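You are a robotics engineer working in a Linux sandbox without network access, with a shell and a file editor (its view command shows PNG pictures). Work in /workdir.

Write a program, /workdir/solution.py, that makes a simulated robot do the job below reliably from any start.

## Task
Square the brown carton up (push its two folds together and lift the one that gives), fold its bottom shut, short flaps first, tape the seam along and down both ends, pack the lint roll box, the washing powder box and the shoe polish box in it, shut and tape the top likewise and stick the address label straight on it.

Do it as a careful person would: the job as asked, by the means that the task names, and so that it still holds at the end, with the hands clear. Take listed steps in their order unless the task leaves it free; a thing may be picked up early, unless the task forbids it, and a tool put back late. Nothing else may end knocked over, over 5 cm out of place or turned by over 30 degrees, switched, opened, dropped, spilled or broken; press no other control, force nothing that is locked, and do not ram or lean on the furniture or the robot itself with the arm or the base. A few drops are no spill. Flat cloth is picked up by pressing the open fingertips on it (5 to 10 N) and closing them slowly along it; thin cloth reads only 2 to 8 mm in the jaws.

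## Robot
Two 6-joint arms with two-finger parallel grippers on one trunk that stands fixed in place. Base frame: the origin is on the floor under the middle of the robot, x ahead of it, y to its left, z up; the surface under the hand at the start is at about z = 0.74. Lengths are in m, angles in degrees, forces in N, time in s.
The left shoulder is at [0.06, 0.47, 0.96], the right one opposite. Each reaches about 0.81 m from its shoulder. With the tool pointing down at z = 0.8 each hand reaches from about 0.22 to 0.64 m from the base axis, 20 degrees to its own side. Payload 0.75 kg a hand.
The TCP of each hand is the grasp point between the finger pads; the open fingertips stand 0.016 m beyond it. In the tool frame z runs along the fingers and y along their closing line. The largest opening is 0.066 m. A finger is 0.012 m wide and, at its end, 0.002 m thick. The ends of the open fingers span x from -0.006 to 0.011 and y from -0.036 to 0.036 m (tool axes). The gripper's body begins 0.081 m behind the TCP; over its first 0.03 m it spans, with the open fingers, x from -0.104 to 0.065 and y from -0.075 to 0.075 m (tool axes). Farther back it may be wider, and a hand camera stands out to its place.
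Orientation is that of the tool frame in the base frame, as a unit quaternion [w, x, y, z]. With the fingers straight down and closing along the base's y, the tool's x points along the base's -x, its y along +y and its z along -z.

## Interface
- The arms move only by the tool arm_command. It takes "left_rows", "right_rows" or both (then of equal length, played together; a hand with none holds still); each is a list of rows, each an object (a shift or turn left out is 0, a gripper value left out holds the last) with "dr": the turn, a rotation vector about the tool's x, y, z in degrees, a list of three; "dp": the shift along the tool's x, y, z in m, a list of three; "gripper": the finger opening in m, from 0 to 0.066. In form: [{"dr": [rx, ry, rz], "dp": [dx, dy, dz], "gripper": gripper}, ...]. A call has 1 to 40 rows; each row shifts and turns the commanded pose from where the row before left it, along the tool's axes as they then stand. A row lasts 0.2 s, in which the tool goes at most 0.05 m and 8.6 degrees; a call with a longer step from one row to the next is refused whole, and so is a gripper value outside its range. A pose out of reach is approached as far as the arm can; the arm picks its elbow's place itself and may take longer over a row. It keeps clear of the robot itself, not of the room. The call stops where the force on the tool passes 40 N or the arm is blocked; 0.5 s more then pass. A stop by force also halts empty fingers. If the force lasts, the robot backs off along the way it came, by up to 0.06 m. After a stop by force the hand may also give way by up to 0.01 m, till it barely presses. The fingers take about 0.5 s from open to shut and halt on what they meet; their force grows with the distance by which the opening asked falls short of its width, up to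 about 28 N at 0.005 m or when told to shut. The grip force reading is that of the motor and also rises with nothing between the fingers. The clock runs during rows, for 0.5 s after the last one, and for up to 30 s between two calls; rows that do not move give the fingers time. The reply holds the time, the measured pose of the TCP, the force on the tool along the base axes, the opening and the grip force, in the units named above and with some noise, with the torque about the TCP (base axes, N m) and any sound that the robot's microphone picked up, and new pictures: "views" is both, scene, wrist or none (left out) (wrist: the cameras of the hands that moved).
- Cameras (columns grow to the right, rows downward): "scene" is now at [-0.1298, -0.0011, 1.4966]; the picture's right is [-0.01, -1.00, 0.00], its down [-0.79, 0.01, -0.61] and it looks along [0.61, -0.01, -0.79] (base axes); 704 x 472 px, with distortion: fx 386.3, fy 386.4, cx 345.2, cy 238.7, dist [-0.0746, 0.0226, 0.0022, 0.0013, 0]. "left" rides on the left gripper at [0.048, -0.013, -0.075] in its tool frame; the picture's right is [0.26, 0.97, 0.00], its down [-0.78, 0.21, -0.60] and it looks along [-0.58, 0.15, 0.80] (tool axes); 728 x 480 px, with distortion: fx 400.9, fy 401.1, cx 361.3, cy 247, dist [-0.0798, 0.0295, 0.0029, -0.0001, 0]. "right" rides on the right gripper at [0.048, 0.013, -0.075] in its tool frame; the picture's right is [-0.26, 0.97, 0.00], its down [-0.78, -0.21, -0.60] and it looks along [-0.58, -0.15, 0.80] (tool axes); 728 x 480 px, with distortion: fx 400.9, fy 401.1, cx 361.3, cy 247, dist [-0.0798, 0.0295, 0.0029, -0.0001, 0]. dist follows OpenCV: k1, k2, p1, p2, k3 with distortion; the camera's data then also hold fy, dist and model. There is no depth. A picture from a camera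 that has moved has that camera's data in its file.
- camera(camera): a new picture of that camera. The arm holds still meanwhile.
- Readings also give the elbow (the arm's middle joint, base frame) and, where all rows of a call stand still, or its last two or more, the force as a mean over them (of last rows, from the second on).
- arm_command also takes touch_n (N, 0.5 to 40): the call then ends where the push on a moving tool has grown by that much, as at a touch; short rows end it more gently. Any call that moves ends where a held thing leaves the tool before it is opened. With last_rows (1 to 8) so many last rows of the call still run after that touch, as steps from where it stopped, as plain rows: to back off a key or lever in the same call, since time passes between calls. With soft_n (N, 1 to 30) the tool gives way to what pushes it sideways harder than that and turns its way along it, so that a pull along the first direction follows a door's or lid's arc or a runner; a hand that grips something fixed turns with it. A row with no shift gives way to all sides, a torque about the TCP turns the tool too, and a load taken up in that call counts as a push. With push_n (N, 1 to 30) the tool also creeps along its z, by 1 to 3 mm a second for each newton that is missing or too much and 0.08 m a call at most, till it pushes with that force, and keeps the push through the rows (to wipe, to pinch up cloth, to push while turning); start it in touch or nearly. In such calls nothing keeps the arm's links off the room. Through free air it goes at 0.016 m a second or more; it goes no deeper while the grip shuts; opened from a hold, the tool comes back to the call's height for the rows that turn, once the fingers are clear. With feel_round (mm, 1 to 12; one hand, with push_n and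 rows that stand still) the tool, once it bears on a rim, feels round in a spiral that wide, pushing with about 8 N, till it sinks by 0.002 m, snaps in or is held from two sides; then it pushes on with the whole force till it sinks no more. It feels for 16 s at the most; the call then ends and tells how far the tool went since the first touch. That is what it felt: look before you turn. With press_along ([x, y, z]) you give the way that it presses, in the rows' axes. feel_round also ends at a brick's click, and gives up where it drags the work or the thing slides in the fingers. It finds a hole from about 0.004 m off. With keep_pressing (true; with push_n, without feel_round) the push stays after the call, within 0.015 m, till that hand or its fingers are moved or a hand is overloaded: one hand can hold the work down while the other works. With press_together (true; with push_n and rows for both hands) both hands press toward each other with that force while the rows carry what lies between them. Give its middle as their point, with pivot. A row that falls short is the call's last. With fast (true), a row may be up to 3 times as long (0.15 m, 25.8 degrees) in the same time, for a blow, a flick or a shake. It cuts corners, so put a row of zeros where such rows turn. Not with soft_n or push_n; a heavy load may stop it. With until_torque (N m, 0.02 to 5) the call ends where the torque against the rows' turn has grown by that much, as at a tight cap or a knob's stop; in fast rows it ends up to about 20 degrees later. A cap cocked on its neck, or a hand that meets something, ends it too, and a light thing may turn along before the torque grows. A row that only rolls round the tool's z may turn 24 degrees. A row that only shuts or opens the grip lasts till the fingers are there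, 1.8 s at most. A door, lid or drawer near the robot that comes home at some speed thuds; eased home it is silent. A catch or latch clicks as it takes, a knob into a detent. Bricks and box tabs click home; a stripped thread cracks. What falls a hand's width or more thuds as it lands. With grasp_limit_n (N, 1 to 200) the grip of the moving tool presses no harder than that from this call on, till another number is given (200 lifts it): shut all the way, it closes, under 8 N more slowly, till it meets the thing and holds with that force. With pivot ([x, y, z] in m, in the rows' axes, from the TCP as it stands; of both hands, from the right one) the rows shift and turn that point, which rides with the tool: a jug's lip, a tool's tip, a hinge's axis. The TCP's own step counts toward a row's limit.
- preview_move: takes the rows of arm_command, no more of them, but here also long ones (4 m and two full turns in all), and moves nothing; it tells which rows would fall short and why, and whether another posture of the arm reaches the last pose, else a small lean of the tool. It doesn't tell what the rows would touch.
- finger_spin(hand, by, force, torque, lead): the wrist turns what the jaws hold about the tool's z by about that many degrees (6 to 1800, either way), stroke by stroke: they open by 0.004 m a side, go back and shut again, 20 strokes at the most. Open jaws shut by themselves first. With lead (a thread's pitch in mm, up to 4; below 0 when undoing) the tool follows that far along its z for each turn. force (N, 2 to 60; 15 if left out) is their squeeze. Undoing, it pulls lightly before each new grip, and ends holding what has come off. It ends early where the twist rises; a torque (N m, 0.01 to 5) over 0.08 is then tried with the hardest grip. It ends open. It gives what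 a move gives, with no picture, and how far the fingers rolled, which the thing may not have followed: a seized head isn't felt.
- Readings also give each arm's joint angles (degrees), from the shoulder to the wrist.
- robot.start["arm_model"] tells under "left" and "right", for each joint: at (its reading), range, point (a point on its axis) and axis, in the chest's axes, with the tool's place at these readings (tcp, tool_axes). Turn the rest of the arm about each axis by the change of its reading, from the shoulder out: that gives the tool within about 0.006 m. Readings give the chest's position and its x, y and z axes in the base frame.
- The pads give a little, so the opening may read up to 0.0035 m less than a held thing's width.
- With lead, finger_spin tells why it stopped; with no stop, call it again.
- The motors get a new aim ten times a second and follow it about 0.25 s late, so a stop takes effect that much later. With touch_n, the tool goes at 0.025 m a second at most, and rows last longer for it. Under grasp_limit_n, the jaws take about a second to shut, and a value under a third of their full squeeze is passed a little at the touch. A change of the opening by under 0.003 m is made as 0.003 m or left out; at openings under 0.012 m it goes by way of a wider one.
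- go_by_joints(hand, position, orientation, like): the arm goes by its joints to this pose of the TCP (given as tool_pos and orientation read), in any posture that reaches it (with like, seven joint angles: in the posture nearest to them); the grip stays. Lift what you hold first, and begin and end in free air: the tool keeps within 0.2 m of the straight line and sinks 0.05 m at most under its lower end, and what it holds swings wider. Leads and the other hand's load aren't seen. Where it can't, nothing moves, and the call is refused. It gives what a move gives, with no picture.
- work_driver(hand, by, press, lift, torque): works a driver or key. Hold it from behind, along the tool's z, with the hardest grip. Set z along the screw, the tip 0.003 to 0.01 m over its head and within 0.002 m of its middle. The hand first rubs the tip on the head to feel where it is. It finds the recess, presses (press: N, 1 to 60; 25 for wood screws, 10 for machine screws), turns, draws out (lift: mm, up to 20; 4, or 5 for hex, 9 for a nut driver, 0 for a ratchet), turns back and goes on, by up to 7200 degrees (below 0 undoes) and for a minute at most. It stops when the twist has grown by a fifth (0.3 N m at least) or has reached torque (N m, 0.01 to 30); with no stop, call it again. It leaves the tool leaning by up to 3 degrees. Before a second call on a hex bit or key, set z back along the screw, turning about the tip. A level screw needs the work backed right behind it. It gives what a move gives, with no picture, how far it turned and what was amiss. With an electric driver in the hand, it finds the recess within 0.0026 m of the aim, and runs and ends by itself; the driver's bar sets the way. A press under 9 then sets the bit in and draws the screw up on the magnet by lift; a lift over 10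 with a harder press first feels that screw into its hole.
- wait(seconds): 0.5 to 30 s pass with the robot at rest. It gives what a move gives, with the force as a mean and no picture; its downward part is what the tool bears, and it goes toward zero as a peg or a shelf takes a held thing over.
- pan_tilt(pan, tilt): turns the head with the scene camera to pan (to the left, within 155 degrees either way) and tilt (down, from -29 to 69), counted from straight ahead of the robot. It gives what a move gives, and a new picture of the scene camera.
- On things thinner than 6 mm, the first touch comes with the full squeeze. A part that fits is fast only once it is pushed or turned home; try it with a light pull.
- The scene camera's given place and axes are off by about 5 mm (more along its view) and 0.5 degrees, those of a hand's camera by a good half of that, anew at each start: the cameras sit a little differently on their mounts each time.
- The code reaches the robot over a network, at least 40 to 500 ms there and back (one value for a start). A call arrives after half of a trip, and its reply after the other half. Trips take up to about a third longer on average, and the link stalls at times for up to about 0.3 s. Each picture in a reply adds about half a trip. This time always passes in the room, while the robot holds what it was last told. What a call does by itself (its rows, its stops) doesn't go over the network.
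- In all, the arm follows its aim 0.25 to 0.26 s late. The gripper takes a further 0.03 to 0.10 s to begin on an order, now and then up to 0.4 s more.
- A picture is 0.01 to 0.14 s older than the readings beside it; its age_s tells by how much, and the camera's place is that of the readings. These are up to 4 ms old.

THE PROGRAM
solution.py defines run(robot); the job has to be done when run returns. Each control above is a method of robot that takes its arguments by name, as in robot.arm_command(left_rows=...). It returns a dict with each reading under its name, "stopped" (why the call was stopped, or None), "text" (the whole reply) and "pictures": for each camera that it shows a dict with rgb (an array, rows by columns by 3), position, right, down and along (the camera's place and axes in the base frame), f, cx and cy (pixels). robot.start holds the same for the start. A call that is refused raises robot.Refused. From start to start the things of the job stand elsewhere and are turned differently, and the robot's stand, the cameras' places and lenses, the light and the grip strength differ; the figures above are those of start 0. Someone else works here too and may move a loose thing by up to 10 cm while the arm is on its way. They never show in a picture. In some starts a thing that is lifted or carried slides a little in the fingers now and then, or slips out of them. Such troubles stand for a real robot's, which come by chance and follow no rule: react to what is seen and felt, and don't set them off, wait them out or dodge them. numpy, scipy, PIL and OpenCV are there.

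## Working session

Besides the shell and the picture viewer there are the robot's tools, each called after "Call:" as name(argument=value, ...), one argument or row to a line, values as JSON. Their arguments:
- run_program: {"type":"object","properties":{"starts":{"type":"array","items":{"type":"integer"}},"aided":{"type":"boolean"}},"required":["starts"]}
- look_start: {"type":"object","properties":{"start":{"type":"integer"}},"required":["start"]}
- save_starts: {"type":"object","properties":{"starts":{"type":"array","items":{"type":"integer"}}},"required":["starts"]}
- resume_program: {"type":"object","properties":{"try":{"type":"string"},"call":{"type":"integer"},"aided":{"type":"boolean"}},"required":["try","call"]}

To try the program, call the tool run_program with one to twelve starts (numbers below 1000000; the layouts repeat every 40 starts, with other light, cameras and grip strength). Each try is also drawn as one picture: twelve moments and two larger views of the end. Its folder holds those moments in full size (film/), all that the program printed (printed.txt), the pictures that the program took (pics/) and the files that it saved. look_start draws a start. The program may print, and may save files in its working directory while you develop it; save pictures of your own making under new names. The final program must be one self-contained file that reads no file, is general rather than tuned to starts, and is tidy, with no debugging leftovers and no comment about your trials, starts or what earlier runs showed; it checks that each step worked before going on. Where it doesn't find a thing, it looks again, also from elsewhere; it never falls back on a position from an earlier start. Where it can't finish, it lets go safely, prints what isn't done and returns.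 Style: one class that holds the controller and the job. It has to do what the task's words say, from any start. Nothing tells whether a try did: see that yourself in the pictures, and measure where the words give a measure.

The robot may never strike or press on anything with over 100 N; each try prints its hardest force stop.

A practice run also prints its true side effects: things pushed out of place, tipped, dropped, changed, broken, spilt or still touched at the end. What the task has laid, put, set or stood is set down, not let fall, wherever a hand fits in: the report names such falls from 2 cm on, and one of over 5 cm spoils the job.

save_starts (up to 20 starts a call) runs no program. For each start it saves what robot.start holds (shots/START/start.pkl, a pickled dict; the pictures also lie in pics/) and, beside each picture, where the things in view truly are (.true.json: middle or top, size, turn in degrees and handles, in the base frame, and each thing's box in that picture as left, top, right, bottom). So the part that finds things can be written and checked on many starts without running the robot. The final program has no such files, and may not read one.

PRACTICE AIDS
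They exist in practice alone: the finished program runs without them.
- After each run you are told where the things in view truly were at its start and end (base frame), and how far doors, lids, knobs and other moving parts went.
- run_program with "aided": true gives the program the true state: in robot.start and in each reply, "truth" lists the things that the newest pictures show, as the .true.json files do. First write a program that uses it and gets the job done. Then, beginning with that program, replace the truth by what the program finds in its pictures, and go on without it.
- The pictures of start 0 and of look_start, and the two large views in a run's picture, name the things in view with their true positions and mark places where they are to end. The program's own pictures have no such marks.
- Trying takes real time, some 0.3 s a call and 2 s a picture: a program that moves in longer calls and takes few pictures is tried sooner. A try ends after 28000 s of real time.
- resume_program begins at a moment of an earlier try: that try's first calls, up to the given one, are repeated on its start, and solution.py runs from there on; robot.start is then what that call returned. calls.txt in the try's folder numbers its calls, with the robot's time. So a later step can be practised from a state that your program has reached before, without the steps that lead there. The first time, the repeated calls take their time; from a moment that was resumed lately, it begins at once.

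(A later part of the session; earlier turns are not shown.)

```bash
cd /workdir && cat src/b_see.py src/c_things.py
```

```text
def log_colour(rgb):
    """Log ratios of red to green and green to blue, and the log brightness."""
    level = np.log(cv2.GaussianBlur(rgb.astype(np.float32), (0, 0), 0.6) + 6)
    return np.stack([level[..., 0] - level[..., 1], level[..., 1] - level[..., 2], level.mean(-1)], -1)


def sample(image, pixels):
    flat = np.asarray(pixels, np.float32).reshape(len(pixels), -1, 2)
    values = cv2.remap(image, flat[..., 0], flat[..., 1], cv2.INTER_LINEAR, borderMode=cv2.BORDER_REPLICATE)
    return values.reshape(pixels.shape[:-1] + image.shape[2:])


def in_sight(view, points, faces=()):
    """Which points lie in the picture with neither an arm nor one of the faces before them."""
    pixels, rays = project(view, points), points - view["place"]
    seen = (pixels > 3).all(1) & (pixels < np.array(view["rgb"].shape[1::-1]) - 4).all(1)
    length = np.linalg.norm(rays, axis=1)
    rays = rays / length[:, None]
    spheres = np.concatenate(view["arms"])
    spheres = spheres[np.linalg.norm(spheres[:, :3] - view["place"], axis=1) > spheres[:, 3] + 0.012]
    centres = spheres[:, :3] - view["place"]
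    along = rays @ centres.T
    seen &= ~(((centres**2).sum(1) - along**2 < spheres[:, 3]**2) & (along > 0) & (along < length[:, None])).any(1)
    for face in [PLATFORM, *faces]:
        normal = np.cross(face[1] - face[0], face[2] - face[1])
        reach = ((face[0] - view["place"]) @ normal) / (rays @ normal + 1e-15)
        hits = view["place"] + rays * reach[:, None]
        inward = np.cross(normal, np.roll(face, -1, 0) - face)
        seen &= ~((hits @ inward.T > (inward * face).sum(1)).all(1) & (reach > 0) & (reach < length - 0.004))
    return seen


def wood_colour(views):
    """The table's colour in one camera's pictures, against which all other colours are judged."""
    points = np.random.default_rng(0).random((3000, 3)) * (0.45, 0.9, 0) + (0.24, -0.5, TABLE)
    colours = np.concatenate([sample(log_colour(v["rgb"]), project(v, points))[in_sight(v, points)] for v in views])
    return np.median(colours[colours[:, 2] > np.percentile(colours[:, 2], 55)], 0)


def likeness(view, colour):
    """How much each pixel has a colour, from 0 to 1."""
    a, b, light = np.moveaxis(view["colour"], -1, 0)
    ramps = {"card": lambda: ((a + b + 0.19 * light - 0.04) / 0.06, (0.35 - a + b) / 0.1, (0.6 - a - b) / 0.1),
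             "green": lambda: ((-a - 0.14) / 0.12, (b + 0.2) / 0.1),
             "blue": lambda: ((-a - b - 0.5) / 0.15, (-b - 0.25) / 0.1),
             "red": lambda: ((a - 0.2) / 0.15, (a - b - 0.25) / 0.15),
             "orange": lambda: ((b - 0.2) / 0.12, (a - 0.1) / 0.1),
             "gun": lambda: ((a - 0.17) / 0.1, (a + b - 0.3) / 0.15),
             "white": lambda: ((-a - b - 0.12) / 0.1, (light + 0.6) / 0.25, (a + 0.3) / 0.1, (b + 0.42) / 0.1),
             "dark": lambda: ((-light - 0.5) / 0.25, (-a - b - 0.15) / 0.12)}[colour]()
    return np.clip(np.min(ramps, 0), 0, 1).astype(np.float32)


def outline(view, faces):
    mask = np.zeros(view["rgb"].shape[:2], np.uint8)
    for face in faces:
        ring = np.linspace(face, np.roll(face, -1, 0), 3, endpoint=False, axis=1).reshape(-1, 3)
        cv2.fillPoly(mask, [np.round(project(view, ring) * 16).astype(np.int32)], 1, shift=4)
    return mask.astype(np.float32)


def coverage(view, faces, colour):
    """The share of a thing's outside that shows its colour, as far as that is in sight."""
    faces = np.array(faces)
    centres, normals = faces.mean(1), np.cross(faces[:, 1] - faces[:, 0], faces[:, 2] - faces[:, 1])
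    facing = ((centres - centres.mean(0)) * normals).sum(1) * ((view["place"] - centres) * normals).sum(1) > 0
    points = np.concatenate([(k * faces + (1 - k) * centres[:, None])[facing].reshape(-1, 3) for k in (0.3, 0.8)])
    seen = in_sight(view, points)
    shades = {"colour": sample(view["colour"], project(view, points))}
    return likeness(shades, colour)[seen].sum() / max(seen.sum(), 0.4 * len(seen))


def rims(faces):
    return np.concatenate([np.stack([face, np.roll(face, -1, 0)], 1) for face in faces])


def fit(views, model, guess, spread, colour, screens=(), scales=(1, 0.5, 0.2, 0.08)):
    """The parameters at which a model's edges lie best on those in the pictures, and how well they do (0 to 1).

    The model gives the faces and the edges of the thing; screens are faces that may hide it."""
    guess, spread, random = np.array(guess, float), np.array(spread, float), np.random.default_rng(0)
    best, maps, quality = guess, [likeness(view, colour) for view in views], 0.0
    counts = np.ceil(np.linalg.norm(np.diff(model(guess)[1], axis=1)[:, 0], axis=1) / 0.008).astype(int)
    edge = np.repeat(np.arange(len(counts)), counts)
    share = np.concatenate([(np.arange(n) + 0.5) / n for n in counts])[:, None]

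    def points(edges):
        return edges[edge, 0] * (1 - share) + edges[edge, 1] * share

    for scale in scales:
        faces, edges = model(best)
        here, moved = points(edges), [points(model(best + 0.01 * s)[1]) for s in np.diag(spread)]
        profiles, slopes, offsets = [], [], np.arange(-40, 40.1, 0.5)
        for view, like in zip(views, maps):
            pixels = project(view, here)
            tangent = project(view, here + 0.01 * (edges[edge, 1] - edges[edge, 0])) - pixels
            tangent /= np.linalg.norm(tangent, axis=1, keepdims=True) + 1e-9
            seen = in_sight(view, here, list(faces) + list(screens))
            if not seen.any():
                continue
            pixels, tangent = pixels[seen], tangent[seen]
            normal = tangent[:, ::-1] * (1, -1)
            line = pixels[:, None] + offsets[:, None] * normal[:, None]
            shade = sum(sample(view["colour"], line + k * tangent[:, None]) for k in (-1.2, 0, 1.2)) * vec(0.6, 0.6, 0.33)
            jump = np.linalg.norm(np.roll(shade, -2, 1) - np.roll(shade, 2, 1), axis=2)
            mask, has = outline(view, faces), sample(like, line)
            side = sample(mask, pixels + 3 * normal) - sample(mask, pixels - 3 * normal)
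            border = sum(np.roll(has, -k, 1) - np.roll(has, k, 1) for k in (1, 2, 4, 6)) / 4
            profiles.append(0.6 * jump / (jump + 0.15) + 0.6 * side[:, None] * border)
            slopes.append(np.stack([((project(view, m[seen]) - pixels) * normal).sum(1) * 100 for m in moved], 1))
        if not profiles:
            return best, 0.0
        profiles, slopes = np.concatenate(profiles).astype(np.float32), np.concatenate(slopes)
        profiles -= np.median(profiles[:, 50:-50], axis=1, keepdims=True)
        profiles[:, :8] = profiles[:, -8:] = 0
        blur = np.clip(0.25 * scale * np.median(np.linalg.norm(slopes, axis=1)), 0.4, 4)
        smooth = cv2.GaussianBlur(profiles, (0, 1), 2 * blur)

        def scores(changes):
            where = np.clip(80 + 2 * changes @ slopes.T, 0, 159.9)
            low, rows = where.astype(int), np.arange(len(slopes))
            value = smooth[rows, low] + (smooth[rows, low + 1] - smooth[rows, low]) * (where - low)
            return value.mean(1) - 0.001 * (((best - guess) / spread + changes)**2).sum(1)

        change = np.zeros(len(guess))
        for reach in (1, 0.5):
            tries = np.r_[[change], change + random.uniform(-1, 1, (700, len(guess))) * scale * reach]
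            change = tries[scores(tries).argmax()]
        for reach, axis in itertools.product((1, 0.3, 0.1), np.eye(len(guess))):
            tries = change + np.linspace(-1, 1, 21)[:, None] * axis * scale * reach
            change = tries[scores(tries).argmax()]
        best, quality = best + change * spread, scores(change[None])[0] * min(1, len(slopes) / (0.25 * len(edge)))
    return best, quality


def from_above(view, colour, z):
    """A grid over the table at height z, 4 mm fine, and how much it has a colour: -0.5 to 0.5, or 0 where hidden."""
    grid = np.stack(np.meshgrid(np.arange(0.08, 0.8, 0.004), np.arange(-0.68, 0.48, 0.004), [z], indexing="ij"), -1)[:, :, 0]
    seen = in_sight(view, grid.reshape(-1, 3)).reshape(grid.shape[:2])
    return grid, (sample(cv2.blur(likeness(view, colour), (2, 2)), project(view, grid)) - 0.5) * seen


def candidates(view, colour, z, size, yaws, count=2, rim=0.02):
    """The places and headings at which a rectangle of a colour stands out best from what lies round it."""
    grid, like = from_above(view, colour, z)
    reach = int((np.hypot(*size[:2]) / 2 + rim) / 0.004) + 2
    cells = np.moveaxis(np.mgrid[-reach:reach + 1, -reach:reach + 1], 0, -1) * 0.004
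    scores = []
    for yaw in yaws:
        out = (np.abs(cells @ turn(Z, yaw)[:2, :2]) - np.array(size[:2]) / 2).max(-1)
        inside, ring = out < 0, (out > 0.002) & (out < rim)
        scores.append(cv2.filter2D(like, -1, inside / inside.sum() - 0.7 * ring / ring.sum(), borderType=cv2.BORDER_CONSTANT))
    scores, found = np.array(scores), []
    while len(found) < count and scores.max() > 0.3:
        k, i, j = np.unravel_index(scores.argmax(), scores.shape)
        found.append(vec(*grid[i, j, :2], yaws[k]))
        scores[:, np.linalg.norm(grid - grid[i, j], axis=-1) < 0.7 * size[1]] = 0
    return found


def best_fit(fits, least):
    place, quality = max(fits, key=lambda found: found[1], default=(None, 0))
    return place if quality > least else None


def quad(centre, u, v):
    return np.array([centre - u - v, centre + u - v, centre + u + v, centre - u + v])


def cuboid(centre, axes, half):
    h = axes.T * np.array(half)[:, None]
    return [quad(centre + s * h[k], h[k - 1], h[k - 2]) for k in range(3) for s in (-1, 1)]


def disc(centre, axes, radius, count=16):
    return centre + radius * np.array([heading(a) for a in np.arange(count) * 360 / count]) @ axes.T


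# The things: sizes in m. The gun's axes are x toward its nose, y to the side that trails, z toward its hub.
GOODS = {"lint roll box": ("green", vec(0.105, 0.047, 0.047)), "washing powder box": ("blue", vec(0.085, 0.052, 0.04)),
         "shoe polish box": ("red", vec(0.08, 0.045, 0.036))}
LONG, SHORT, WALL, FLAP = 0.1135, 0.0785, 0.051, 0.075
NEAR, FAR, RIGHT, LEFT = range(4)
SQUEEZE = 8
FLAT = vec(0.372, 0.25)
LABEL, LABEL_HEIGHT = vec(0.114, 0.076), 0.075
ROLL, ROLLER, HANDLE = vec(0.0325, 0.01, 0.001), vec(0.141, -0.051, 0.001), vec(-0.091, -0.017, 0.002)
GRIP, ROLLER_RADIUS = vec(-0.105, -0.018, -0.001), 0.0125
GUN_SPHERES = np.r_[[(*(ROLL + 0.03 * heading(a)), 0.027) for a in range(0, 360, 45)],
                    rod(ROLLER - 0.018 * Z, ROLLER + 0.018 * Z, 0.014, 3), rod((-0.15, -0.017, 0), (0.11, -0.03, 0), 0.016, 8)]
SHAPES = {"gun": (((0.13, 0.024, 0.044), HANDLE), ((0.106, 0.06, 0.06), ROLL), ((0.06, 0.106, 0.06), ROLL),
                  ((0.085, 0.085, 0.06), ROLL), ((0.08, 0.06, 0.056), (0.115, -0.035))),
          "label": (((0.145, 0.12, 0.076), (0.0145, 0)),), "flat": (((*FLAT, 0.011), NONE),),
          **{name: ((size, NONE),) for name, (_, size) in GOODS.items()}}

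# Where both arms reach the carton best: x, y and the heading of its seam, for standing it up, shutting and packing it.
STANDING, PACKING = vec(0.34, -0.08, 95), vec(0.335, 0.0, 90)
SHUTTING = np.linspace((0.39, -0.14, 136), (0.385, -0.08, 141.5), 7)


def blocks(name, place):
    return [on_table(place, size, offset) for size, offset in SHAPES[name]]


def box_model(size):
    def model(p):
        faces = cuboid(vec(p[0], p[1], TABLE + size[2] / 2), turn(Z, p[2]), size / 2)
        return faces, rims(faces)
    return model


def flat_model(p):
    """The flat carton from above: p is its middle and the heading toward its left fold."""
    along, across, centre = heading(p[2]), heading(p[2] - 90), vec(p[0], p[1], TABLE + 0.011)
    faces = [quad(centre + along * s + across * t, along * length, across * width)
             for s, length in ((0.111, 0.075), (-0.075, 0.111)) for t, width in ((-0.088, 0.037), (0, 0.051), (0.088, 0.037))]
    return faces, rims(faces)


def tube_model(p):
    """The opened carton on its side: p is the middle of its lower wall, its heading and the angle at its left fold."""
    along, across = heading(p[2]), heading(p[2] - 90)
    long, short = along * 0.112, (Z * sin(p[3]) - along * cos(p[3])) * 0.0765
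    centre = vec(p[0], p[1], TABLE + 0.003) + short
    faces = [quad(centre + s * out + across * t, side, across * width) for out, side in ((short, long), (long, short))
             for s in (-1, 1) for t, width in ((-0.088, 0.037), (0, 0.051), (0.088, 0.037))]
    return faces, rims(faces)


def label_model(p):
    """The label on its feeder: p is its middle and the heading from its free end to its other."""
    face = quad(vec(p[0], p[1], TABLE + LABEL_HEIGHT), heading(p[2]) * LABEL[0] / 2, heading(p[2] + 90) * LABEL[1] / 2)
    return [face], rims([face])


def gun_shape(origin, axes):
    top, bottom = disc(ROLL + 0.0235 * Z, np.eye(3), 0.053), disc(ROLL - 0.0235 * Z, np.eye(3), 0.053)
    handle = cuboid(HANDLE, np.eye(3), (0.063, 0.0105, 0.013))
    tape = [np.array([a - 0.0235 * Z, b - 0.0235 * Z, b + 0.0235 * Z, a + 0.0235 * Z])
            for a, b in ((vec(0.076, 0.04, 0.001), vec(0.124, -0.059, 0.001)),
                         (vec(0.124, -0.059, 0.001), ROLLER + vec(0.008, -0.012, 0)))]
    faces = [top, bottom] + handle + tape + [np.array([top[i - 1], top[i], bottom[i], bottom[i - 1]]) for i in range(16)]
    edges = np.r_[rims([top, bottom, disc(ROLL + 0.0235 * Z, np.eye(3), 0.037)] + handle),
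                  [face[pair] for face in tape for pair in ([0, 1], [2, 3])]]
    return [origin + face @ axes.T for face in faces], origin + edges @ axes.T


def gun_model(p):
    return gun_shape(vec(p[0], p[1], TABLE + 0.029), turn(Z, p[2]))


def gun_in_hand(p):
    """The gun's origin and axes in the tool's: p is its swing, lean and twist in the jaws and its slip along x and z."""
    axes = (turn(Z, p[1]) @ turn(X, p[2]) @ turn(Y, p[0] - 90) @ DOWN @ turn(Z, 180)).T
    return -axes @ (GRIP + vec(p[3], 0, p[4])), axes


def carton_faces(centre, along, across, up, upper, lower):
    """The walls and flaps. Flap angles go by side: ahead along, back along, ahead across, back across."""
    faces = []
    for k, (out, edge, hinge) in enumerate(((along * LONG, across * SHORT, WALL - 0.003),
                                            (-along * LONG, across * SHORT, WALL - 0.003),
                                            (across * SHORT, along * LONG, WALL), (-across * SHORT, along * LONG, WALL))):
        inward = unit(np.cross(up, edge))
        inward *= -np.sign(inward @ out)
        faces.append(quad(centre + out, edge, up * hinge))
        for way, angle in ((up, upper[k]), (-up, lower[k])):
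            flap = (way * cos(angle) + inward * sin(angle)) * (FLAP + 0.003 * sin(angle)**2) / 2
            faces.append(quad(centre + out + way * hinge + flap, edge * (0.96 if k < 2 else 0.995), flap))
    return faces


def carton_model(height, lower):
    """The standing carton: p is its middle, heading, skew and the angles of its upper flaps."""
    def model(p):
        faces = carton_faces(vec(p[0], p[1], height), heading(p[2]), heading(p[2] + 90 + p[3]), Z, p[4:], [lower] * 4)
        return faces, rims(faces)
    return model


MODELS = {"gun": (gun_model, "gun", 0.2), "label": (label_model, "white", 0.3), "flat": (flat_model, "card", 0.12),
          **{name: (box_model(size), colour, 0.35) for name, (colour, size) in GOODS.items()}}
```

```bash
cd /workdir && cat src/d_ctrl.py
```

```text
class Packer:
    """The controller of the two arms, and the job."""

    def __init__(self, robot):
        self.robot, self.reading, self.heard = robot, robot.start, []
        self.error = {camera: np.zeros(12) for camera in HANDS + ("scene",)}
        self.opening = {hand: OPEN for hand in HANDS}
        self.held = {hand: np.zeros((0, 4)) for hand in HANDS}
        self.payload = {hand: (0.0, NONE) for hand in HANDS}
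        self.aim, self.aim_joints, self.sent, self.trim, self.drag = {}, {}, {}, {}, {}
        self.obstacles = {"platform": block((-0.117, 0, 0.79), 0, (0.6, 1.3, 0.086)),
                          "leaflets": block((0.96, 0, 0.85), 0, (0.4, 2, 0.3)),
                          "other work": block((0.6, 0.7, 0.78), 0, (0.56, 0.6, 0.1)),
                          "head": block((-0.25, 0, 1.3), 0, (0.3, 0.16, 0.9))}
        self.wood, self.things, self.carton = {}, {}, None
        for hand in HANDS:
            self.adopt(hand)

    # Readings

    def call(self, control, **arguments):
        reply = getattr(self.robot, control)(**arguments)
        if "left_tool_pos" in reply:
            self.reading = reply
        self.heard += [line for line in reply["text"].split("\n") if line.startswith("heard")]
        return reply

    def read_pose(self, hand):
        w, x, y, z = self.reading[hand + "_orientation"]
        return np.array(self.reading[hand + "_tool_pos"]), Rotation.from_quat([x, y, z, w]).as_matrix()

    def joints(self, hand):
        """The true joint angles; the finer reading of the tool's pose sharpens them."""
        q = np.delete(self.reading[hand + "_joint angles"], 2)
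        (place, axes), model = self.read_pose(hand), forward(hand, q)
        q = q + self.joint_change(hand, q, place - model[0], to_vector(axes @ model[1].T))
        return q + self.error[hand][:6]

    def joint_change(self, hand, q, shift, twist):
        scale = vec(1, 1, 1, 0.2, 0.2, 0.2)
        slopes = jacobian(hand, q) * scale[:, None]
        return np.linalg.solve(slopes.T @ slopes + 4e-4 * np.eye(6), slopes.T @ (np.r_[np.degrees(shift), twist] * scale))

    def pose(self, hand):
        return at(*forward(hand, self.joints(hand))[:2], NONE)

    def point(self, hand, tool_point=TIP):
        place, axes, _ = self.pose(hand)
        return place + axes @ tool_point

    def width(self, hand):
        return self.reading[hand + "_width"]

    def adopt(self, hand):
        """Takes the hand's present pose as its aim, as the robot does after a stop."""
        self.aim_joints[hand], self.aim[hand], self.sent[hand] = self.joints(hand), self.pose(hand), self.read_pose(hand)
        self.trim[hand], self.drag[hand] = np.zeros(6), np.zeros(6)

    def shoot(self, camera, head=None):
        """A picture with its camera's pose as read; head is the pan and tilt for the scene camera."""
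        if head is None or np.abs(np.subtract(self.reading["head pan, tilt"], head)).max() < 1:
            picture = self.call("camera", camera=camera)["pictures"][camera]
        else:
            picture = self.call("pan_tilt", pan=float(head[0]), tilt=float(head[1]))["pictures"][camera]
        shot = {key: picture[key] for key in ("f", "fy", "cx", "cy", "dist")}
        shot.update(camera=camera, rgb=np.ascontiguousarray(picture["rgb"], np.uint8), place=np.array(picture["position"]),
                    axes=frame(np.array(picture["along"]), x=np.array(picture["right"])),
                    arms=[self.spheres(hand, self.joints(hand)) for hand in HANDS])
        if camera in HANDS:
            shot["q"] = self.joints(camera) - self.error[camera][:6]
        return shot

    # Room for the arms

    def spheres(self, hand, q, opening=None):
        """The hand, what it holds, the forearm and the upper arm (last twelve rows)."""
        tcp, axes, elbow, wrist = forward(hand, q)
        tool = np.r_[hand_spheres(self.opening[hand] if opening is None else opening), self.held[hand]]
        return np.r_[placed(tool, (tcp, axes)), rod(wrist, elbow, 0.042, 7), rod(elbow, shoulder(hand), 0.045, 5)]

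    def room(self, hand, path, opening=None, ignore=(), extra=(), fingers=True, partner=True):
        """The least distance from anything at each posture of a path."""
        boxes = [box for name, box in self.obstacles.items() if not name.startswith(tuple(ignore))] + list(extra)
        others = rod(shoulder(hand), shoulder(hand) - 0.12 * Z, 0.08, 3)
        if partner:
            others = np.r_[others, self.spheres(OTHER[hand], self.aim_joints[OTHER[hand]])]
        gaps = []
        for q in path:
            body = self.spheres(hand, q, opening)[0 if fingers else 10:]
            gap = min(gap_between(body[:-8], others), gap_between(body[:-13], body[-4:]),
                      (body[:, 2] - body[:, 3]).min() - TABLE, *(gap_to(body[:-2], box) for box in boxes))
            gaps.append(min(gap, gap_between(body, others[3:])) if partner else gap)
        return np.array(gaps)

    def trace(self, hand, waypoints, start=None):
        """Joint paths along waypoints that keep within the joints' ranges, for each bend of the wrist."""
        dense = [waypoints[0]]
        for a, b in zip(waypoints, waypoints[1:]):
            count = steps(a, b, 0.03, 12)
            dense += [between(a, b, (i + 1) / count) for i in range(count)]
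        paths = []
        for q in inverse(hand, dense[0]) if start is None else [start]:
            path = []
            for waypoint in dense:
                last, q = q, nearest(hand, waypoint, q)
                if q is None or margin(q - self.error[hand][:6]) < 2 or np.abs(q - last).max() > 50:
                    break
                path.append(q)
            else:
                paths.append(np.array(path))
        return paths

    def ease(self, hand, path):
        """How well a joint path keeps from the joints' ends, a straight wrist and a stretched elbow; 1 at best."""
        return min(1, min(map(margin, path)) / 15, np.abs(path[:, 4]).min() / 25, (path[:, 2].min() - 20) / 25)

    def workable(self, hand, waypoints, least=0.004, **options):
        return any(self.ease(hand, path) > 0.15 and self.room(hand, path, partner=False, **options).min() > least
                   for path in self.trace(hand, waypoints))

    def easiest(self, hand, choices, enough=0.6):
        """The first list of waypoints that the arm follows with enough ease, or else the one with the most."""
        return max(choices, key=lambda waypoints: min(enough, max((self.ease(hand, path) for path in self.trace(hand, waypoints)), default=-9)))

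    def route(self, hand, goal):
        """Postures that lead through free air to the goal."""
        start, random = self.aim_joints[hand], np.random.default_rng(0)
        ends = self.room(hand, [start, goal]) - 0.004

        def free(a, b):
            path = np.linspace(a, b, int(np.abs(b - a).max() / 4) + 2)
            need = np.minimum(ends[0] + 0.001 * np.abs(path - start).max(1), ends[1] + 0.001 * np.abs(path - goal).max(1))
            return all(self.room(hand, [path[i]])[0] >= min(need[i], 0.03) for i in random.permutation(len(path)))

        if free(start, goal):
            return [goal]
        trees = [[start]], [[goal]]
        for attempt in range(3000):
            near, far = trees[attempt % 2], trees[1 - attempt % 2]
            branch = near[random.integers(len(near)) if attempt > 150 else 0]
            via = branch[-1] + random.random() * (far[0][0] - branch[-1]) * (attempt % 3 > 0)
            via = via + random.normal(size=6) * vec(15, 15, 15, 25, 20, 25) * min(2, 0.4 + attempt / 100)
            if margin(via) < 8 or via[2] < 20 or not free(branch[-1], via):
                continue
            near.append(branch + [via])
            for other in sorted(far, key=lambda b: np.abs(b[-1] - via).sum())[:2] + far[:1]:
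                if free(via, other[-1]):
                    way = near[-1] + other[::-1]
                    return (way[::-1] if attempt % 2 else way)[1:]
        raise Failed(f"the {hand} arm finds no free way")

    # Motion

    def command(self, hand, q, load):
        """The pose to ask for, so that the soft joints come to q and the tool exerts the load."""
        self.drag[hand] = np.clip(self.drag[hand] + (q - self.aim_joints[hand]) / 0.5, -1, 1)
        self.aim_joints[hand] = q
        weight, centre = self.payload[hand]
        load = load + np.r_[weight * Z, np.cross(forward(hand, q)[1] @ centre, weight * Z)]
        ask = (q - self.error[hand][:6] + SAG * own_weight(hand, q) + FRICTION * self.drag[hand] + self.trim[hand]
               + jacobian(hand, q).T @ load / STIFFNESS)
        return forward(hand, np.clip(ask, LIMITS[:, 0] + 0.3, LIMITS[:, 1] - 0.3))[:2]

    def play(self, poses, grip, **options):
        """Sends the hands through lists of commanded poses; false if the robot stopped short."""
        rows = {hand: [] for hand in poses}
        for goals in zip(*poses.values()):
            legs = {hand: (at(*self.sent[hand], NONE), at(*goal, NONE)) for hand, goal in zip(poses, goals)}
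            count = max(steps(a, b, 0.048, 8.3) for a, b in legs.values())
            for (hand, (a, b)), i in itertools.product(legs.items(), range(count)):
                (place, axes), self.sent[hand] = self.sent[hand], between(a, b, (i + 1) / count)[:2]
                rows[hand].append({"dp": (axes.T @ (self.sent[hand][0] - place)).tolist(),
                                   "dr": to_vector(axes.T @ self.sent[hand][1]).tolist(),
                                   **({"gripper": float(grip[hand])} if hand in grip else {})})
        self.opening.update(grip)
        for first in range(0, len(rows[next(iter(rows))]), 40):
            reply = self.call("arm_command", **{hand + "_rows": rows[hand][first:first + 40] for hand in rows}, **options)
            if reply["stopped"] or "out of reach" in reply["text"]:
                for hand in rows:
                    self.adopt(hand)
                return False
        return True

    def move(self, paths, step=0.02, angle=6, grip=None, hold=0, **options):
        """Moves the hands together along equally long lists of waypoints, by so much a row."""
        aims = {hand: [(self.aim[hand], self.aim_joints[hand])] for hand in paths}
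        for goals in zip(*paths.values()):
            legs = {hand: (aims[hand][-1][0], goal) for hand, goal in zip(paths, goals)}
            count = max(max(steps(a, b, step, angle), int(np.linalg.norm(b[2][:3] - a[2][:3]) / 3)) for a, b in legs.values())
            for (hand, (a, b)), i in itertools.product(legs.items(), range(count)):
                waypoint = between(a, b, (i + 1) / count)
                q = nearest(hand, waypoint, aims[hand][-1][1])
                if q is None or margin(q - self.error[hand][:6]) < -1:
                    raise Failed(f"the {hand} arm can't follow its path")
                aims[hand].append((waypoint, q))
        poses = {}
        for hand, path in aims.items():
            poses[hand] = [self.command(hand, q, waypoint[2]) for waypoint, q in path[1:]]
            poses[hand] += poses[hand][-1:] * hold
            self.aim[hand] = path[-1][0]
        return self.play(poses, grip or {}, **options)

    def go(self, hand, *waypoints, grip=None, **options):
        return self.move({hand: waypoints}, grip=None if grip is None else {hand: grip}, **options)

    def shift(self, hand, by, **options):
        return self.go(hand, shifted(self.aim[hand], by), **options)

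    def set_grip(self, hand, opening, force=200):
        return self.go(hand, self.aim[hand], grip=opening, hold=3 if force == 200 else 6, grasp_limit_n=force)

    def settle(self, *hands, within=0.002, but=(), rounds=4):
        """Trims the command till the fingertips are at their aim, except along the given directions."""
        for _ in range(rounds):
            astray = {}
            for hand in hands:
                place, axes, _ = self.pose(hand)
                miss, twist = self.aim[hand][0] - place, to_vector(self.aim[hand][1] @ axes.T)
                for direction in but:
                    miss, twist = miss - direction * (direction @ miss), NONE
                if np.linalg.norm(miss) > within or np.linalg.norm(twist) > 600 * within:
                    self.trim[hand] = np.clip(self.trim[hand] + 0.8 * self.joint_change(
                        hand, self.aim_joints[hand], miss, twist), -4, 4)
                    astray[hand] = [self.aim[hand]]
            if not astray or not self.move(astray, hold=1):
                return

    def jump(self, hand, q):
        """Goes to a posture nearby by the joints, which also ties the rows' commanded pose down anew."""
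        self.trim[hand] = np.zeros(6)
        place, axes = self.sent[hand] = self.command(hand, q, np.zeros(6))
        self.aim[hand] = at(*forward(hand, q)[:2], NONE)
        x, y, z, w = Rotation.from_matrix(axes).as_quat().tolist()
        try:
            stopped = self.call("go_by_joints", hand=hand, position=place.tolist(), orientation=[w, x, y, z],
                                like=np.insert(q - self.error[hand][:6], 2, 0).tolist())["stopped"]
        except self.robot.Refused:
            stopped = True
        if stopped:
            self.adopt(hand)
        return not stopped

    def travel(self, hand, goal, grip=None):
        """Takes the arm through free air to a posture."""
        if grip is not None and grip != self.opening[hand]:
            self.set_grip(hand, grip)
        for _ in range(3):
            for via in self.route(hand, goal):
                start = self.aim_joints[hand]
                path = np.linspace(start, via, int(np.abs(via - start).max() / 6) + 2)[1:]
                if np.abs(np.r_[start[4], path[:, 4]]).min() < 15:
                    arrived = all(self.jump(hand, q) for q in path[::-1][::10][::-1])
                else:
                    arrived = self.play({hand: [self.command(hand, q, np.zeros(6)) for q in path]}, {})
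                if not arrived:
                    break
            else:
                if self.jump(hand, goal) and np.abs(self.joints(hand) - goal).max() < 12:
                    return
            self.adopt(hand)
        raise Failed(f"the {hand} arm is held up on its way")

    def approach(self, hand, waypoints, grip=None):
        """Travels to the first waypoint, in the posture in which the arm can best follow them all."""
        paths = self.trace(hand, waypoints)
        if not paths:
            raise Failed(f"the {hand} arm can't reach its work")
        best = max(paths, key=lambda path: self.ease(hand, path) - np.abs(path[0] - self.aim_joints[hand]).sum() / 1500)
        self.travel(hand, best[0], grip)

    def rest(self, *hands):
        for hand in hands:
            if np.abs(self.aim_joints[hand] - REST).max() > 1:
                self.travel(hand, REST)

    def calibrate(self):
        """Finds the offsets of the joints and camera mounts from pictures taken in many postures."""
        self.obstacles["unseen"] = block((0.5, 0, 0.78), 0, (0.7, 1.4, 0.1))
        self.rest(*HANDS)
        shots = [self.shoot("scene", head) for head in ((15, 50), (-15, 50), (0, 55))]
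        for hand in HANDS:
            for q in SURVEY:
                self.travel(hand, q)
                shots.append(self.shoot(hand))
            self.rest(hand)
        self.error, counts = adjust_bundle(shots)
        if counts[:2].min() < 100 or counts[2] < 20:
            raise Failed("the cameras could not be calibrated")
        for hand in HANDS:
            self.aim_joints[hand] = self.aim_joints[hand] + self.error[hand][:6]
            self.aim[hand] = at(*forward(hand, self.aim_joints[hand])[:2], NONE)
        for camera, error in self.error.items():
            self.wood[camera] = wood_colour([corrected(shot, error) for shot in shots if shot["camera"] == camera])
```

```bash
cd /workdir && cat src/e_look.py src/f_boxes.py src/g_square.py
```

```text
    # Looking

    def look(self, camera="scene", head=(0, 55)):
        view = corrected(self.shoot(camera, head if camera == "scene" else None), self.error[camera])
        view["colour"] = log_colour(view["rgb"]) - self.wood[camera]
        return view

    def find_flat(self, view):
        guesses = candidates(view, "card", TABLE + 0.01, FLAT, np.arange(45, 136, 5))
        return best_fit([fit([view], flat_model, guess, (0.02, 0.02, 6), "card") for guess in guesses], 0.12)

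    def find_box(self, view, name):
        """A box on the table: its middle and the heading of its long side."""
        (colour, size), fits = GOODS[name], []
        for x, y, _ in candidates(view, colour, TABLE + size[2] / 2, size + 0.01, np.arange(0, 180, 15), 4):
            if clearance([on_table((x, y, 0), (0.01, 0.01, 0.01))], self.blocks_of("gun")) > 0.005:
                rough = [fit([view], box_model(size), (x, y, yaw), (0.012, 0.012, 14), colour, scales=(1, 0.4, 0.15))
                         for yaw in range(0, 180, 20)]
                fits.append(fit([view], box_model(size), best_fit(rough, -1), (0.005, 0.005, 8), colour))
        return best_fit(fits, 0.2)

    def find_label(self, view):
        fits = []
        for guess in candidates(view, "white", TABLE + LABEL_HEIGHT, LABEL, np.arange(-60, 61, 10), 6):
            place, quality = fit([view], label_model, guess, (0.015, 0.015, 12), "white")
            feeder = np.array([vec(*place[:2], TABLE + LABEL_HEIGHT) + turn(Z, place[2]) @ vec(x, y, 0)
                               for x in (0, 0.03, 0.06) for y in (-0.048, 0.048)])
            if sample(likeness(view, "dark"), project(view, feeder)).mean() > 0.5:
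                fits.append((place, quality))
        return best_fit(fits, 0.3)

    def find_gun(self, view):
        hubs = candidates(view, "red", TABLE + 0.053, (0.064, 0.064), [0], 4)
        rough = [fit([view], gun_model, (*(hub - turn(Z, yaw) @ ROLL)[:2], yaw), (0.01, 0.01, 10), "gun", scales=(1, 0.4))
                 for hub in hubs for yaw in range(-45, 61, 15)]
        guess = best_fit(rough, 0.1)
        return None if guess is None else best_fit([fit([view], gun_model, guess, (0.005, 0.005, 4), "gun")], 0.2)

    def blocks_of(self, *names):
        return [box for key, box in self.obstacles.items() if key.startswith(names)]

    def note(self, name, place):
        self.things[name] = place
        self.obstacles.update({f"{name} {k}": box for k, box in enumerate(blocks(name, place))})

    def forget(self, name):
        self.obstacles = {key: box for key, box in self.obstacles.items() if not key.startswith(name)}

    def views(self):
        """Pictures of the table, from ever more places."""
        yield self.look()
        self.rest(*HANDS)
        for head in ((0, 55), (20, 48), (-20, 48)):
            yield self.look(head=head)
        for hand in HANDS:
            for q in SURVEY[[7, 4, 1]]:
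                self.travel(hand, q)
                yield self.look(hand)
            self.rest(hand)

    def locate(self, *names):
        """Finds things on the table afresh."""
        missing = list(names)
        for view in self.views():
            for name in list(missing):
                place = self.find_box(view, name) if name in GOODS else getattr(self, "find_" + name)(view)
                if place is not None and in_sight(view, np.concatenate(MODELS[name][0](place)[0])).mean() > 0.6:
                    self.note(name, place)
                    missing.remove(name)
            if not missing:
                return
        raise Failed("not found: " + ", ".join(missing))

    def refine(self, name, *cameras):
        """Measures a thing from close by; false if it is no longer where it was."""
        model, colour, least = MODELS[name]
        place, quality = fit([self.look(camera) for camera in cameras], model, self.things[name], (0.012, 0.012, 10), colour)
        log("refine", name, place, place - self.things[name], quality)
        if quality > least:
            self.note(name, place)
        return quality > least

    # Sliding and carrying things

    def plan_slide(self, name, goal):
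        """A hand and its waypoints that slide a thing to a goal with two fingertips pressed on its top."""
        start, top = self.things[name], TABLE + SHAPES[name][0][0][2]
        force = -Z * (4 if name in GOODS else 8)
        for leans, way, hand in itertools.product(((0, 0), (20, 20), (40, 10), (40, 40), (55, 20)), (90, -90), HANDS):
            ends = [(vec(*place[:2], top) + 0.008 * heading(place[2] + way), turn(Z, place[2] + way) @ turn(Y, -lean) @ DOWN)
                    for place, lean in zip((start, goal), leans)]
            path = [shifted(at(*ends[0]), 0.04 * Z), at(*ends[0], force=force), at(*ends[1], force=force),
                    shifted(at(*ends[1]), 0.04 * Z)]
            if self.workable(hand, path, opening=0.05, ignore=[name]):
                return hand, path
        return None

    def slide(self, name, goal):
        plan = self.plan_slide(name, goal)
        if plan is None:
            raise Failed(f"the {name} is out of reach")
        hand, (above, first, last, clear) = plan
        before = self.things[name]
        self.approach(hand, plan[1], 0.05 if name in GOODS else OPEN)
        if self.refine(name, hand, "scene") and np.linalg.norm(self.things[name][:2] - before[:2]) < 0.008:
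            self.settle(hand)
            self.go(hand, shifted(first, NONE), first, step=0.01, hold=1)
            self.go(hand, last, step=0.006, angle=2, hold=1)
            self.settle(hand, but=[Z], within=0.004)
            self.go(hand, shifted(last, NONE), clear, step=0.01)
        self.rest(hand)
        self.locate(name)

    def holding(self, place, grip, lift=0.0):
        """The waypoint at which a hand with this grip has its box at a place."""
        axes = turn(Z, place[2])
        return at(vec(*place[:2], TABLE + lift) + axes @ grip[0], axes @ grip[1], NONE)

    def box_grips(self, name, place, leans=(10, 25, -10, 40, -25, 55, -40)):
        """The hands and tool poses (in the box's axes) that can take a box where it lies."""
        size, grips = GOODS[name][1], []
        for lean, way in itertools.product(leans, (0, 180)):
            back = np.clip(lean / 45, -1, 1) * 0.015 * (abs(lean) > 20)
            grip = turn(Z, way) @ vec(-back, 0, size[2] - 0.008), turn(Z, way) @ turn(Y, -lean) @ DOWN
            grips += [(hand, grip) for hand in sorted(HANDS, key=lambda hand: SIDE[hand] * place[1]) if self.workable(
                hand, [self.holding(place, grip, 0.06), self.holding(place, grip)], 0.001, opening=OPEN, ignore=[name])]
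        return grips

    def plan_carry(self, name, choices, ignore=()):
        """The first of the choices of hand, grip and goal that works, with the least height at which the box gets there."""
        start, size = self.things[name], GOODS[name][1]
        others = [box for key, box in self.obstacles.items() if not key.startswith(name)]
        for hand, grip, goal in choices:
            goal = vec(*goal[:2], start[2] + wrap(goal[2] - start[2]))
            way = [on_table(place, size) for place in np.linspace(start, goal, 12)]
            lift = 0.015 + max([0] + [box[0][2] + box[2][2] + 0.005 - TABLE for box in others if clearance(way, [box]) < 0.01])
            path = [self.holding(place, grip, z) for place, z in
                    ((start, 0.06), (start, 0), (start, lift), (goal, lift), (goal, 0), (goal, max(lift, 0.06)))]
            if self.trace(hand, path[-2:]) and self.workable(hand, path, 0.001, opening=OPEN, ignore=[name, *ignore]):
                return hand, grip, goal, lift, path
        return None

    def parking(self, name, zones, reach=0.7):
        """Choices that bring a box to a free place outside the zones, the nearest first."""
        start, size = self.things[name], GOODS[name][1]
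        grips = self.box_grips(name, start)
        others = self.blocks_of(*(set(SHAPES) - {name}), "carton")
        spots = [vec(x, y) for x in np.arange(0.29, 0.63, 0.015) for y in np.arange(-0.36, 0.33, 0.02)]
        for spot in sorted(spots, key=lambda spot: np.linalg.norm(spot - start[:2])):
            for hand in HANDS:
                outward = spot - shoulder(hand)[:2]
                yaw = start[2] + wrap(0.5 * azimuth(outward) - start[2], 180)
                box = [on_table((*spot, yaw), size)]
                if np.linalg.norm(outward) < reach and clearance(box, zones) > 0.012 and clearance(box, others) > 0.032:
                    yield from ((hand, grip, (*spot, yaw)) for owner, grip in grips if owner == hand)

    def nearer_place(self, name):
        """Where a box that no hand can grip may be slid, so that one can."""
        start, size = self.things[name], GOODS[name][1]
        others = self.blocks_of(*(set(SHAPES) - {name}), "carton")
        least = min(0.012, clearance(self.blocks_of(name), others) - 0.002)
        for distance, way, twist in itertools.product((0.04, 0.07, 0.1, 0.14), range(90, 271, 15), (0, 25, -25)):
            change = distance * heading(way) + twist * Z
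            if (clearance([on_table(start + change * share, size) for share in np.linspace(0.2, 1, 5)], others) > least
                    and all(self.box_grips(name, start + change * share) for share in (1, 0.7))
                    and self.plan_slide(name, start + change)):
                return start + change
        return None

    def take_box(self, name, hand, grip, path):
        """Grips a box and lifts it a little; false if it is no longer there."""
        size = GOODS[name][1]
        self.approach(hand, path, OPEN)
        if not self.refine(name, hand):
            return False
        low = self.holding(self.things[name], grip)
        self.go(hand, shifted(low, 0.04 * Z))
        self.settle(hand, within=0.0015)
        if self.go(hand, low, step=0.01):
            self.settle(hand)
            self.set_grip(hand, 0, 10)
        if abs(self.width(hand) - size[1] + 0.001) > 0.005:
            self.let_go(hand)
            return False
        self.forget(name)
        body = rod(vec(size[1] - size[0], 0, size[2]) / 2, vec(size[0] - size[1], 0, size[2]) / 2, size[1] / 2, 3)
        self.held[hand], self.payload[hand] = placed(body, (-grip[1].T @ grip[0], grip[1].T)), (1.0, NONE)
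        return True

    def let_go(self, hand, opening=OPEN, away=0.06 * Z):
        self.held[hand], self.payload[hand] = np.zeros((0, 4)), (0.0, NONE)
        self.set_grip(hand, opening)
        self.shift(hand, away)

    def move_box(self, name, zones, reach=0.7):
        """Sets a box down outside the zones, or first slides it to where it can be gripped."""
        plan = self.plan_carry(name, self.parking(name, zones, reach))
        if plan is None:
            goal = self.nearer_place(name)
            if goal is None:
                raise Failed(f"the {name} can't be moved")
            return self.slide(name, goal)
        hand, grip, goal, lift, path = plan
        if self.take_box(name, hand, grip, path):
            if self.go(hand, shifted(self.aim[hand], lift * Z), path[3], shifted(path[4], 0.01 * Z), step=0.015, angle=5):
                self.go(hand, path[4], step=0.005)
            self.let_go(hand)
            self.note(name, goal)
        self.rest(hand)
        self.locate(name)

    def clear(self, zones):
        """Takes the boxes out of the zones."""
        for _ in range(8):
            in_the_way = [name for name in GOODS if name in self.things and clearance(self.blocks_of(name), zones) < 0.002]
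            if not in_the_way:
                return
            self.move_box(min(in_the_way, key=lambda name: self.things[name][1]), zones)
        raise Failed("the boxes can't be cleared away")

    # Squaring the carton up

    def shutting_place(self):
        room = [clearance(self.blocks_of("gun", "label"), [on_table(place, (2 * LONG, 2 * SHORT, 0.1)),
                                                           on_table(place, (0.36, 0.07, 0.1))]) for place in SHUTTING]
        return SHUTTING[np.minimum(room, 0.035).argmax()]

    def at_folds(self, place, gap=0.0, lift=0.0, angle=0.0, push=0.0):
        """Waypoints with a fingertip at each fold of the carton, which opens by an angle round its flat place."""
        along, fold = heading(place[2]), 0.15 * (Z * sin(angle) + heading(place[2]) * (1 - cos(angle)))
        middle = vec(*place[:2], TABLE + lift) - along * 0.085 * (angle / 90)**2
        thrust = push * unit(FLAT[0] * along - fold)
        return {hand: at(middle - SIDE[hand] * along * (FLAT[0] / 2 + gap) + rise,
                         frame(SIDE[hand] * along * sin(lean) - Z * cos(lean), y=along), FOLD_TIP[hand], SIDE[hand] * thrust)
                for hand, lean, rise in (("left", 10 + 0.35 * angle, (0.002 + 0.0001 * angle) * Z), ("right", 6, fold + 0.008 * Z))}

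    def squaring_zones(self, place):
        """The parts of the table that are needed to bring the flat carton to a place, square it there and stand it up."""
        shutting = self.shutting_place()
        return ([blocks("flat", via)[0] for via in np.linspace(self.things["flat"], place, 5)[1:]]
                + [on_table(place, (0.45, 0.06, 0.1)), on_table((STANDING + shutting) / 2, (0.26, 0.2, 0.1))])

    def squaring_place(self):
        """The place to square the carton at: clear of the gun and the feeder, and of as many boxes as can be."""
        start, fixed, choices = self.things["flat"], self.blocks_of("gun", "label"), []
        least = min(0.008, clearance(fixed, blocks("flat", start)))
        grid = itertools.product(np.arange(0.34, 0.43, 0.02), np.arange(-0.18, 0.03, 0.015), range(78, 126, 6))
        for place in [start, *np.array(list(grid))]:
            zones = self.squaring_zones(place)
            if place[0] > 0.335 and footprint(zones[3])[:, 0].min() > 0.19 and clearance(fixed, zones[3:]) > 0:
                in_the_way = sum(clearance(self.blocks_of(name), zones) < 0.002 for name in GOODS)
                choices.append((in_the_way + max(0, 2 - clearance(fixed, zones[3:]) / 0.01) + abs(place[2] - 100) / 100
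                                + max(0, least - clearance(fixed, zones)) / 0.003 + abs(place[1] + 0.08) * 3
                                + 0.4 * (place is not start), tuple(place)))
        for _, place in sorted(choices):
            stages = [self.at_folds(place, 0.012, 0.012, angle) for angle in (0, 45, 90)]
            if all(self.workable(hand, [stage[hand] for stage in stages], ignore=["flat", *GOODS], opening=FOLD_OPENING[hand])
                   for hand in HANDS) and self.workable("right", self.standing_path(vec(*(place - 0.04 * heading(place[2])), 80))):
                return vec(*place)
        raise Failed("there is no room to square the carton")

    def make_room(self):
        """Clears the boxes away and slides the flat carton to where it can be squared."""
        for _ in range(5):
            place, shutting = self.squaring_place(), self.shutting_place()
            self.clear(self.squaring_zones(place) + [on_table(shutting, (0.26, 0.19, 0.1)), on_table(shutting, (0.38, 0.08, 0.1))])
            if np.all(np.abs(place - self.things["flat"]) < (0.008, 0.008, 3)):
                return
            self.slide("flat", place)
        raise Failed("the flat carton doesn't get to a free place")

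    def open_up(self, push):
        """Pushes the folds together and lifts the right one; false if the carton stays flat.

        Only a push on the upper layer opens it, so the right hand's inner finger rests on top as a depth gauge."""
        before = self.things["flat"]
        for hand in HANDS:
            self.approach(hand, [self.at_folds(before, 0.01, lift, angle)[hand] for lift, angle in ((0.07, 0), (0.01, 0), (0.01, 90))],
                          FOLD_OPENING[hand])
        if not self.refine("flat", "scene", *HANDS) or np.linalg.norm(self.things["flat"][:2] - before[:2]) > 0.012:
            return False
        place = self.things["flat"]
        self.move({hand: [low] for hand, low in self.at_folds(place, 0.008, 0.01).items()})
        self.settle(*HANDS, within=0.0015)
        self.move({hand: [loaded(low, -2 * Z)] for hand, low in self.at_folds(place, 0.008, -0.004).items()}, step=0.005, hold=2)
        lifts = {hand: self.pose(hand)[0][2] - low[0][2] for hand, low in self.at_folds(place).items()}
        lifts["left"] += 0.002
        log("lifts", lifts)

        def fold(stages, down=0.0, step=0.005):
            self.move({hand: [loaded(self.at_folds(place, 0, lifts[hand], *stage)[hand], -down * Z * (hand == "right"))
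                              for stage in stages] for hand in HANDS}, step=step, hold=1)

        fold([(0, 3)], 2)
        fold([(0, push)], 2)
        fold([(6, push), (12, push), (20, 12), (30, 7)])
        view, tube = self.look(), place + heading(place[2]) * 0.066
        opened, flat = (fit([view], tube_model, (*tube, angle), (0.01, 0.01, 3, 3), "card")[1] for angle in (31, 4))
        span = np.linalg.norm(self.point("left", FOLD_TIP["left"]) - self.point("right", FOLD_TIP["right"]))
        log("span", span, opened, flat); self.say()
        if opened < flat:
            fold([(2, 6)])
            self.move({hand: [self.at_folds(place, 0.012, lift)[hand] for lift in (0.005, 0.08)] for hand in HANDS})
            return False
        fold([(angle, 4) for angle in range(40, 91, 10)], step=0.008)
        self.things["tube"] = vec(*(place - heading(place[2]) * 0.01), 90)
        return True

    def fit_tube(self):
        self.things["tube"], quality = fit([self.look()], tube_model, self.things["tube"], (0.02, 0.02, 8, 15), "card")
        log("tube", self.things["tube"], quality); self.say()
        if quality < 0.12:
            raise Failed("the opened carton is lost from sight")
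        self.obstacles["carton"] = on_table(self.things["tube"], (0.24, 0.25, 0.157))
        return self.things["tube"]

    def overbend(self, angle):
        """Presses on the opened carton and carries its top past square and back, so that the creases stay square."""
        tube = self.things["tube"]
        along = heading(tube[2])
        axes = frame(along * sin(6) - Z * cos(6), y=along)

        def top(lean, force, inward=0.018):
            return at(vec(*tube[:2], TABLE + 0.005) + along * (inward - 0.097) + 0.152 * (Z * sin(lean) - along * cos(lean)),
                      axes, force=force)

        self.go("right", top(tube[3], -2 * Z, 0), top(tube[3], -8 * Z, 0), step=0.006, angle=3)
        self.go("right", top(tube[3], -8 * Z), grip=0.004, hold=2)
        self.go("left", shifted(self.aim["left"], 0.01 * along + 0.01 * Z), shifted(self.aim["left"], 0.03 * along + 0.1 * Z),
                shifted(self.aim["left"], 0.14 * along + 0.16 * Z))
        self.go("right", *(top(lean, along - 13 * Z) for lean in np.linspace(tube[3], angle, 6)), step=0.008, hold=1)
        self.go("right", *(top(lean, NONE) for lean in np.linspace(angle, 95, 5)), shifted(top(95, NONE), 0.05 * Z), step=0.008)

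    def square_up(self):
        for push in (18, 18, 22, 22, 25):
            self.make_room()
            if self.open_up(push):
                break
            self.rest(*HANDS)
            self.locate("flat", *GOODS)
        else:
            raise Failed("the carton stays flat")
        self.forget("flat")
        self.fit_tube()
        self.overbend(128)
        self.rest(*HANDS)
        if abs(self.fit_tube()[3] - 90) > 15:
            raise Failed("the carton doesn't stay square")

    def standing_path(self, tube):
        """The right hand's waypoints that lift the carton by its upper bottom flap and stand it on its top flaps."""
        along, ahead = heading(tube[2]), heading(tube[2] - 90)
        first = vec(*tube[:2], TABLE + 0.003) + 0.153 * (Z * sin(tube[3]) - along * cos(tube[3])) - 0.104 * ahead
        last = vec(*STANDING[:2], 0) + SHORT * heading(STANDING[2] - 100)

        def hold(point, yaw, pitch):
            return at(point, turn(Z, yaw - 90) @ turn(Y, pitch) @ frame(X, x=-Y), NONE)

        path = [hold(first - 0.07 * ahead + 0.03 * Z, tube[2], 35), hold(first, tube[2], 35)]
        for share, pitch, z in ((0.06, 50, 0.23), (0.23, 70, 0.28), (0.5, 88, 0.285), (0.9, 100, 0.26), (1, 98, 0.236),
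                                (1, 92, 0.229), (1, 85, 0.285)):
            point = first + (last - first) * share
            path.append(hold(vec(*point[:2], TABLE + z), tube[2] + (STANDING[2] - tube[2]) * share, pitch))
        return path

    def stand_up(self):
        path = self.standing_path(self.things["tube"])
        self.approach("right", path, OPEN)
        self.pinch("right", path[:2])
        self.go("right", *path[2:-1], step=0.012, angle=4, hold=1)
        self.set_grip("right", 0.05)
        self.go("right", path[-1])
        self.stand(STANDING, 0)
        self.carton[3] = -12
        self.find_carton()
```

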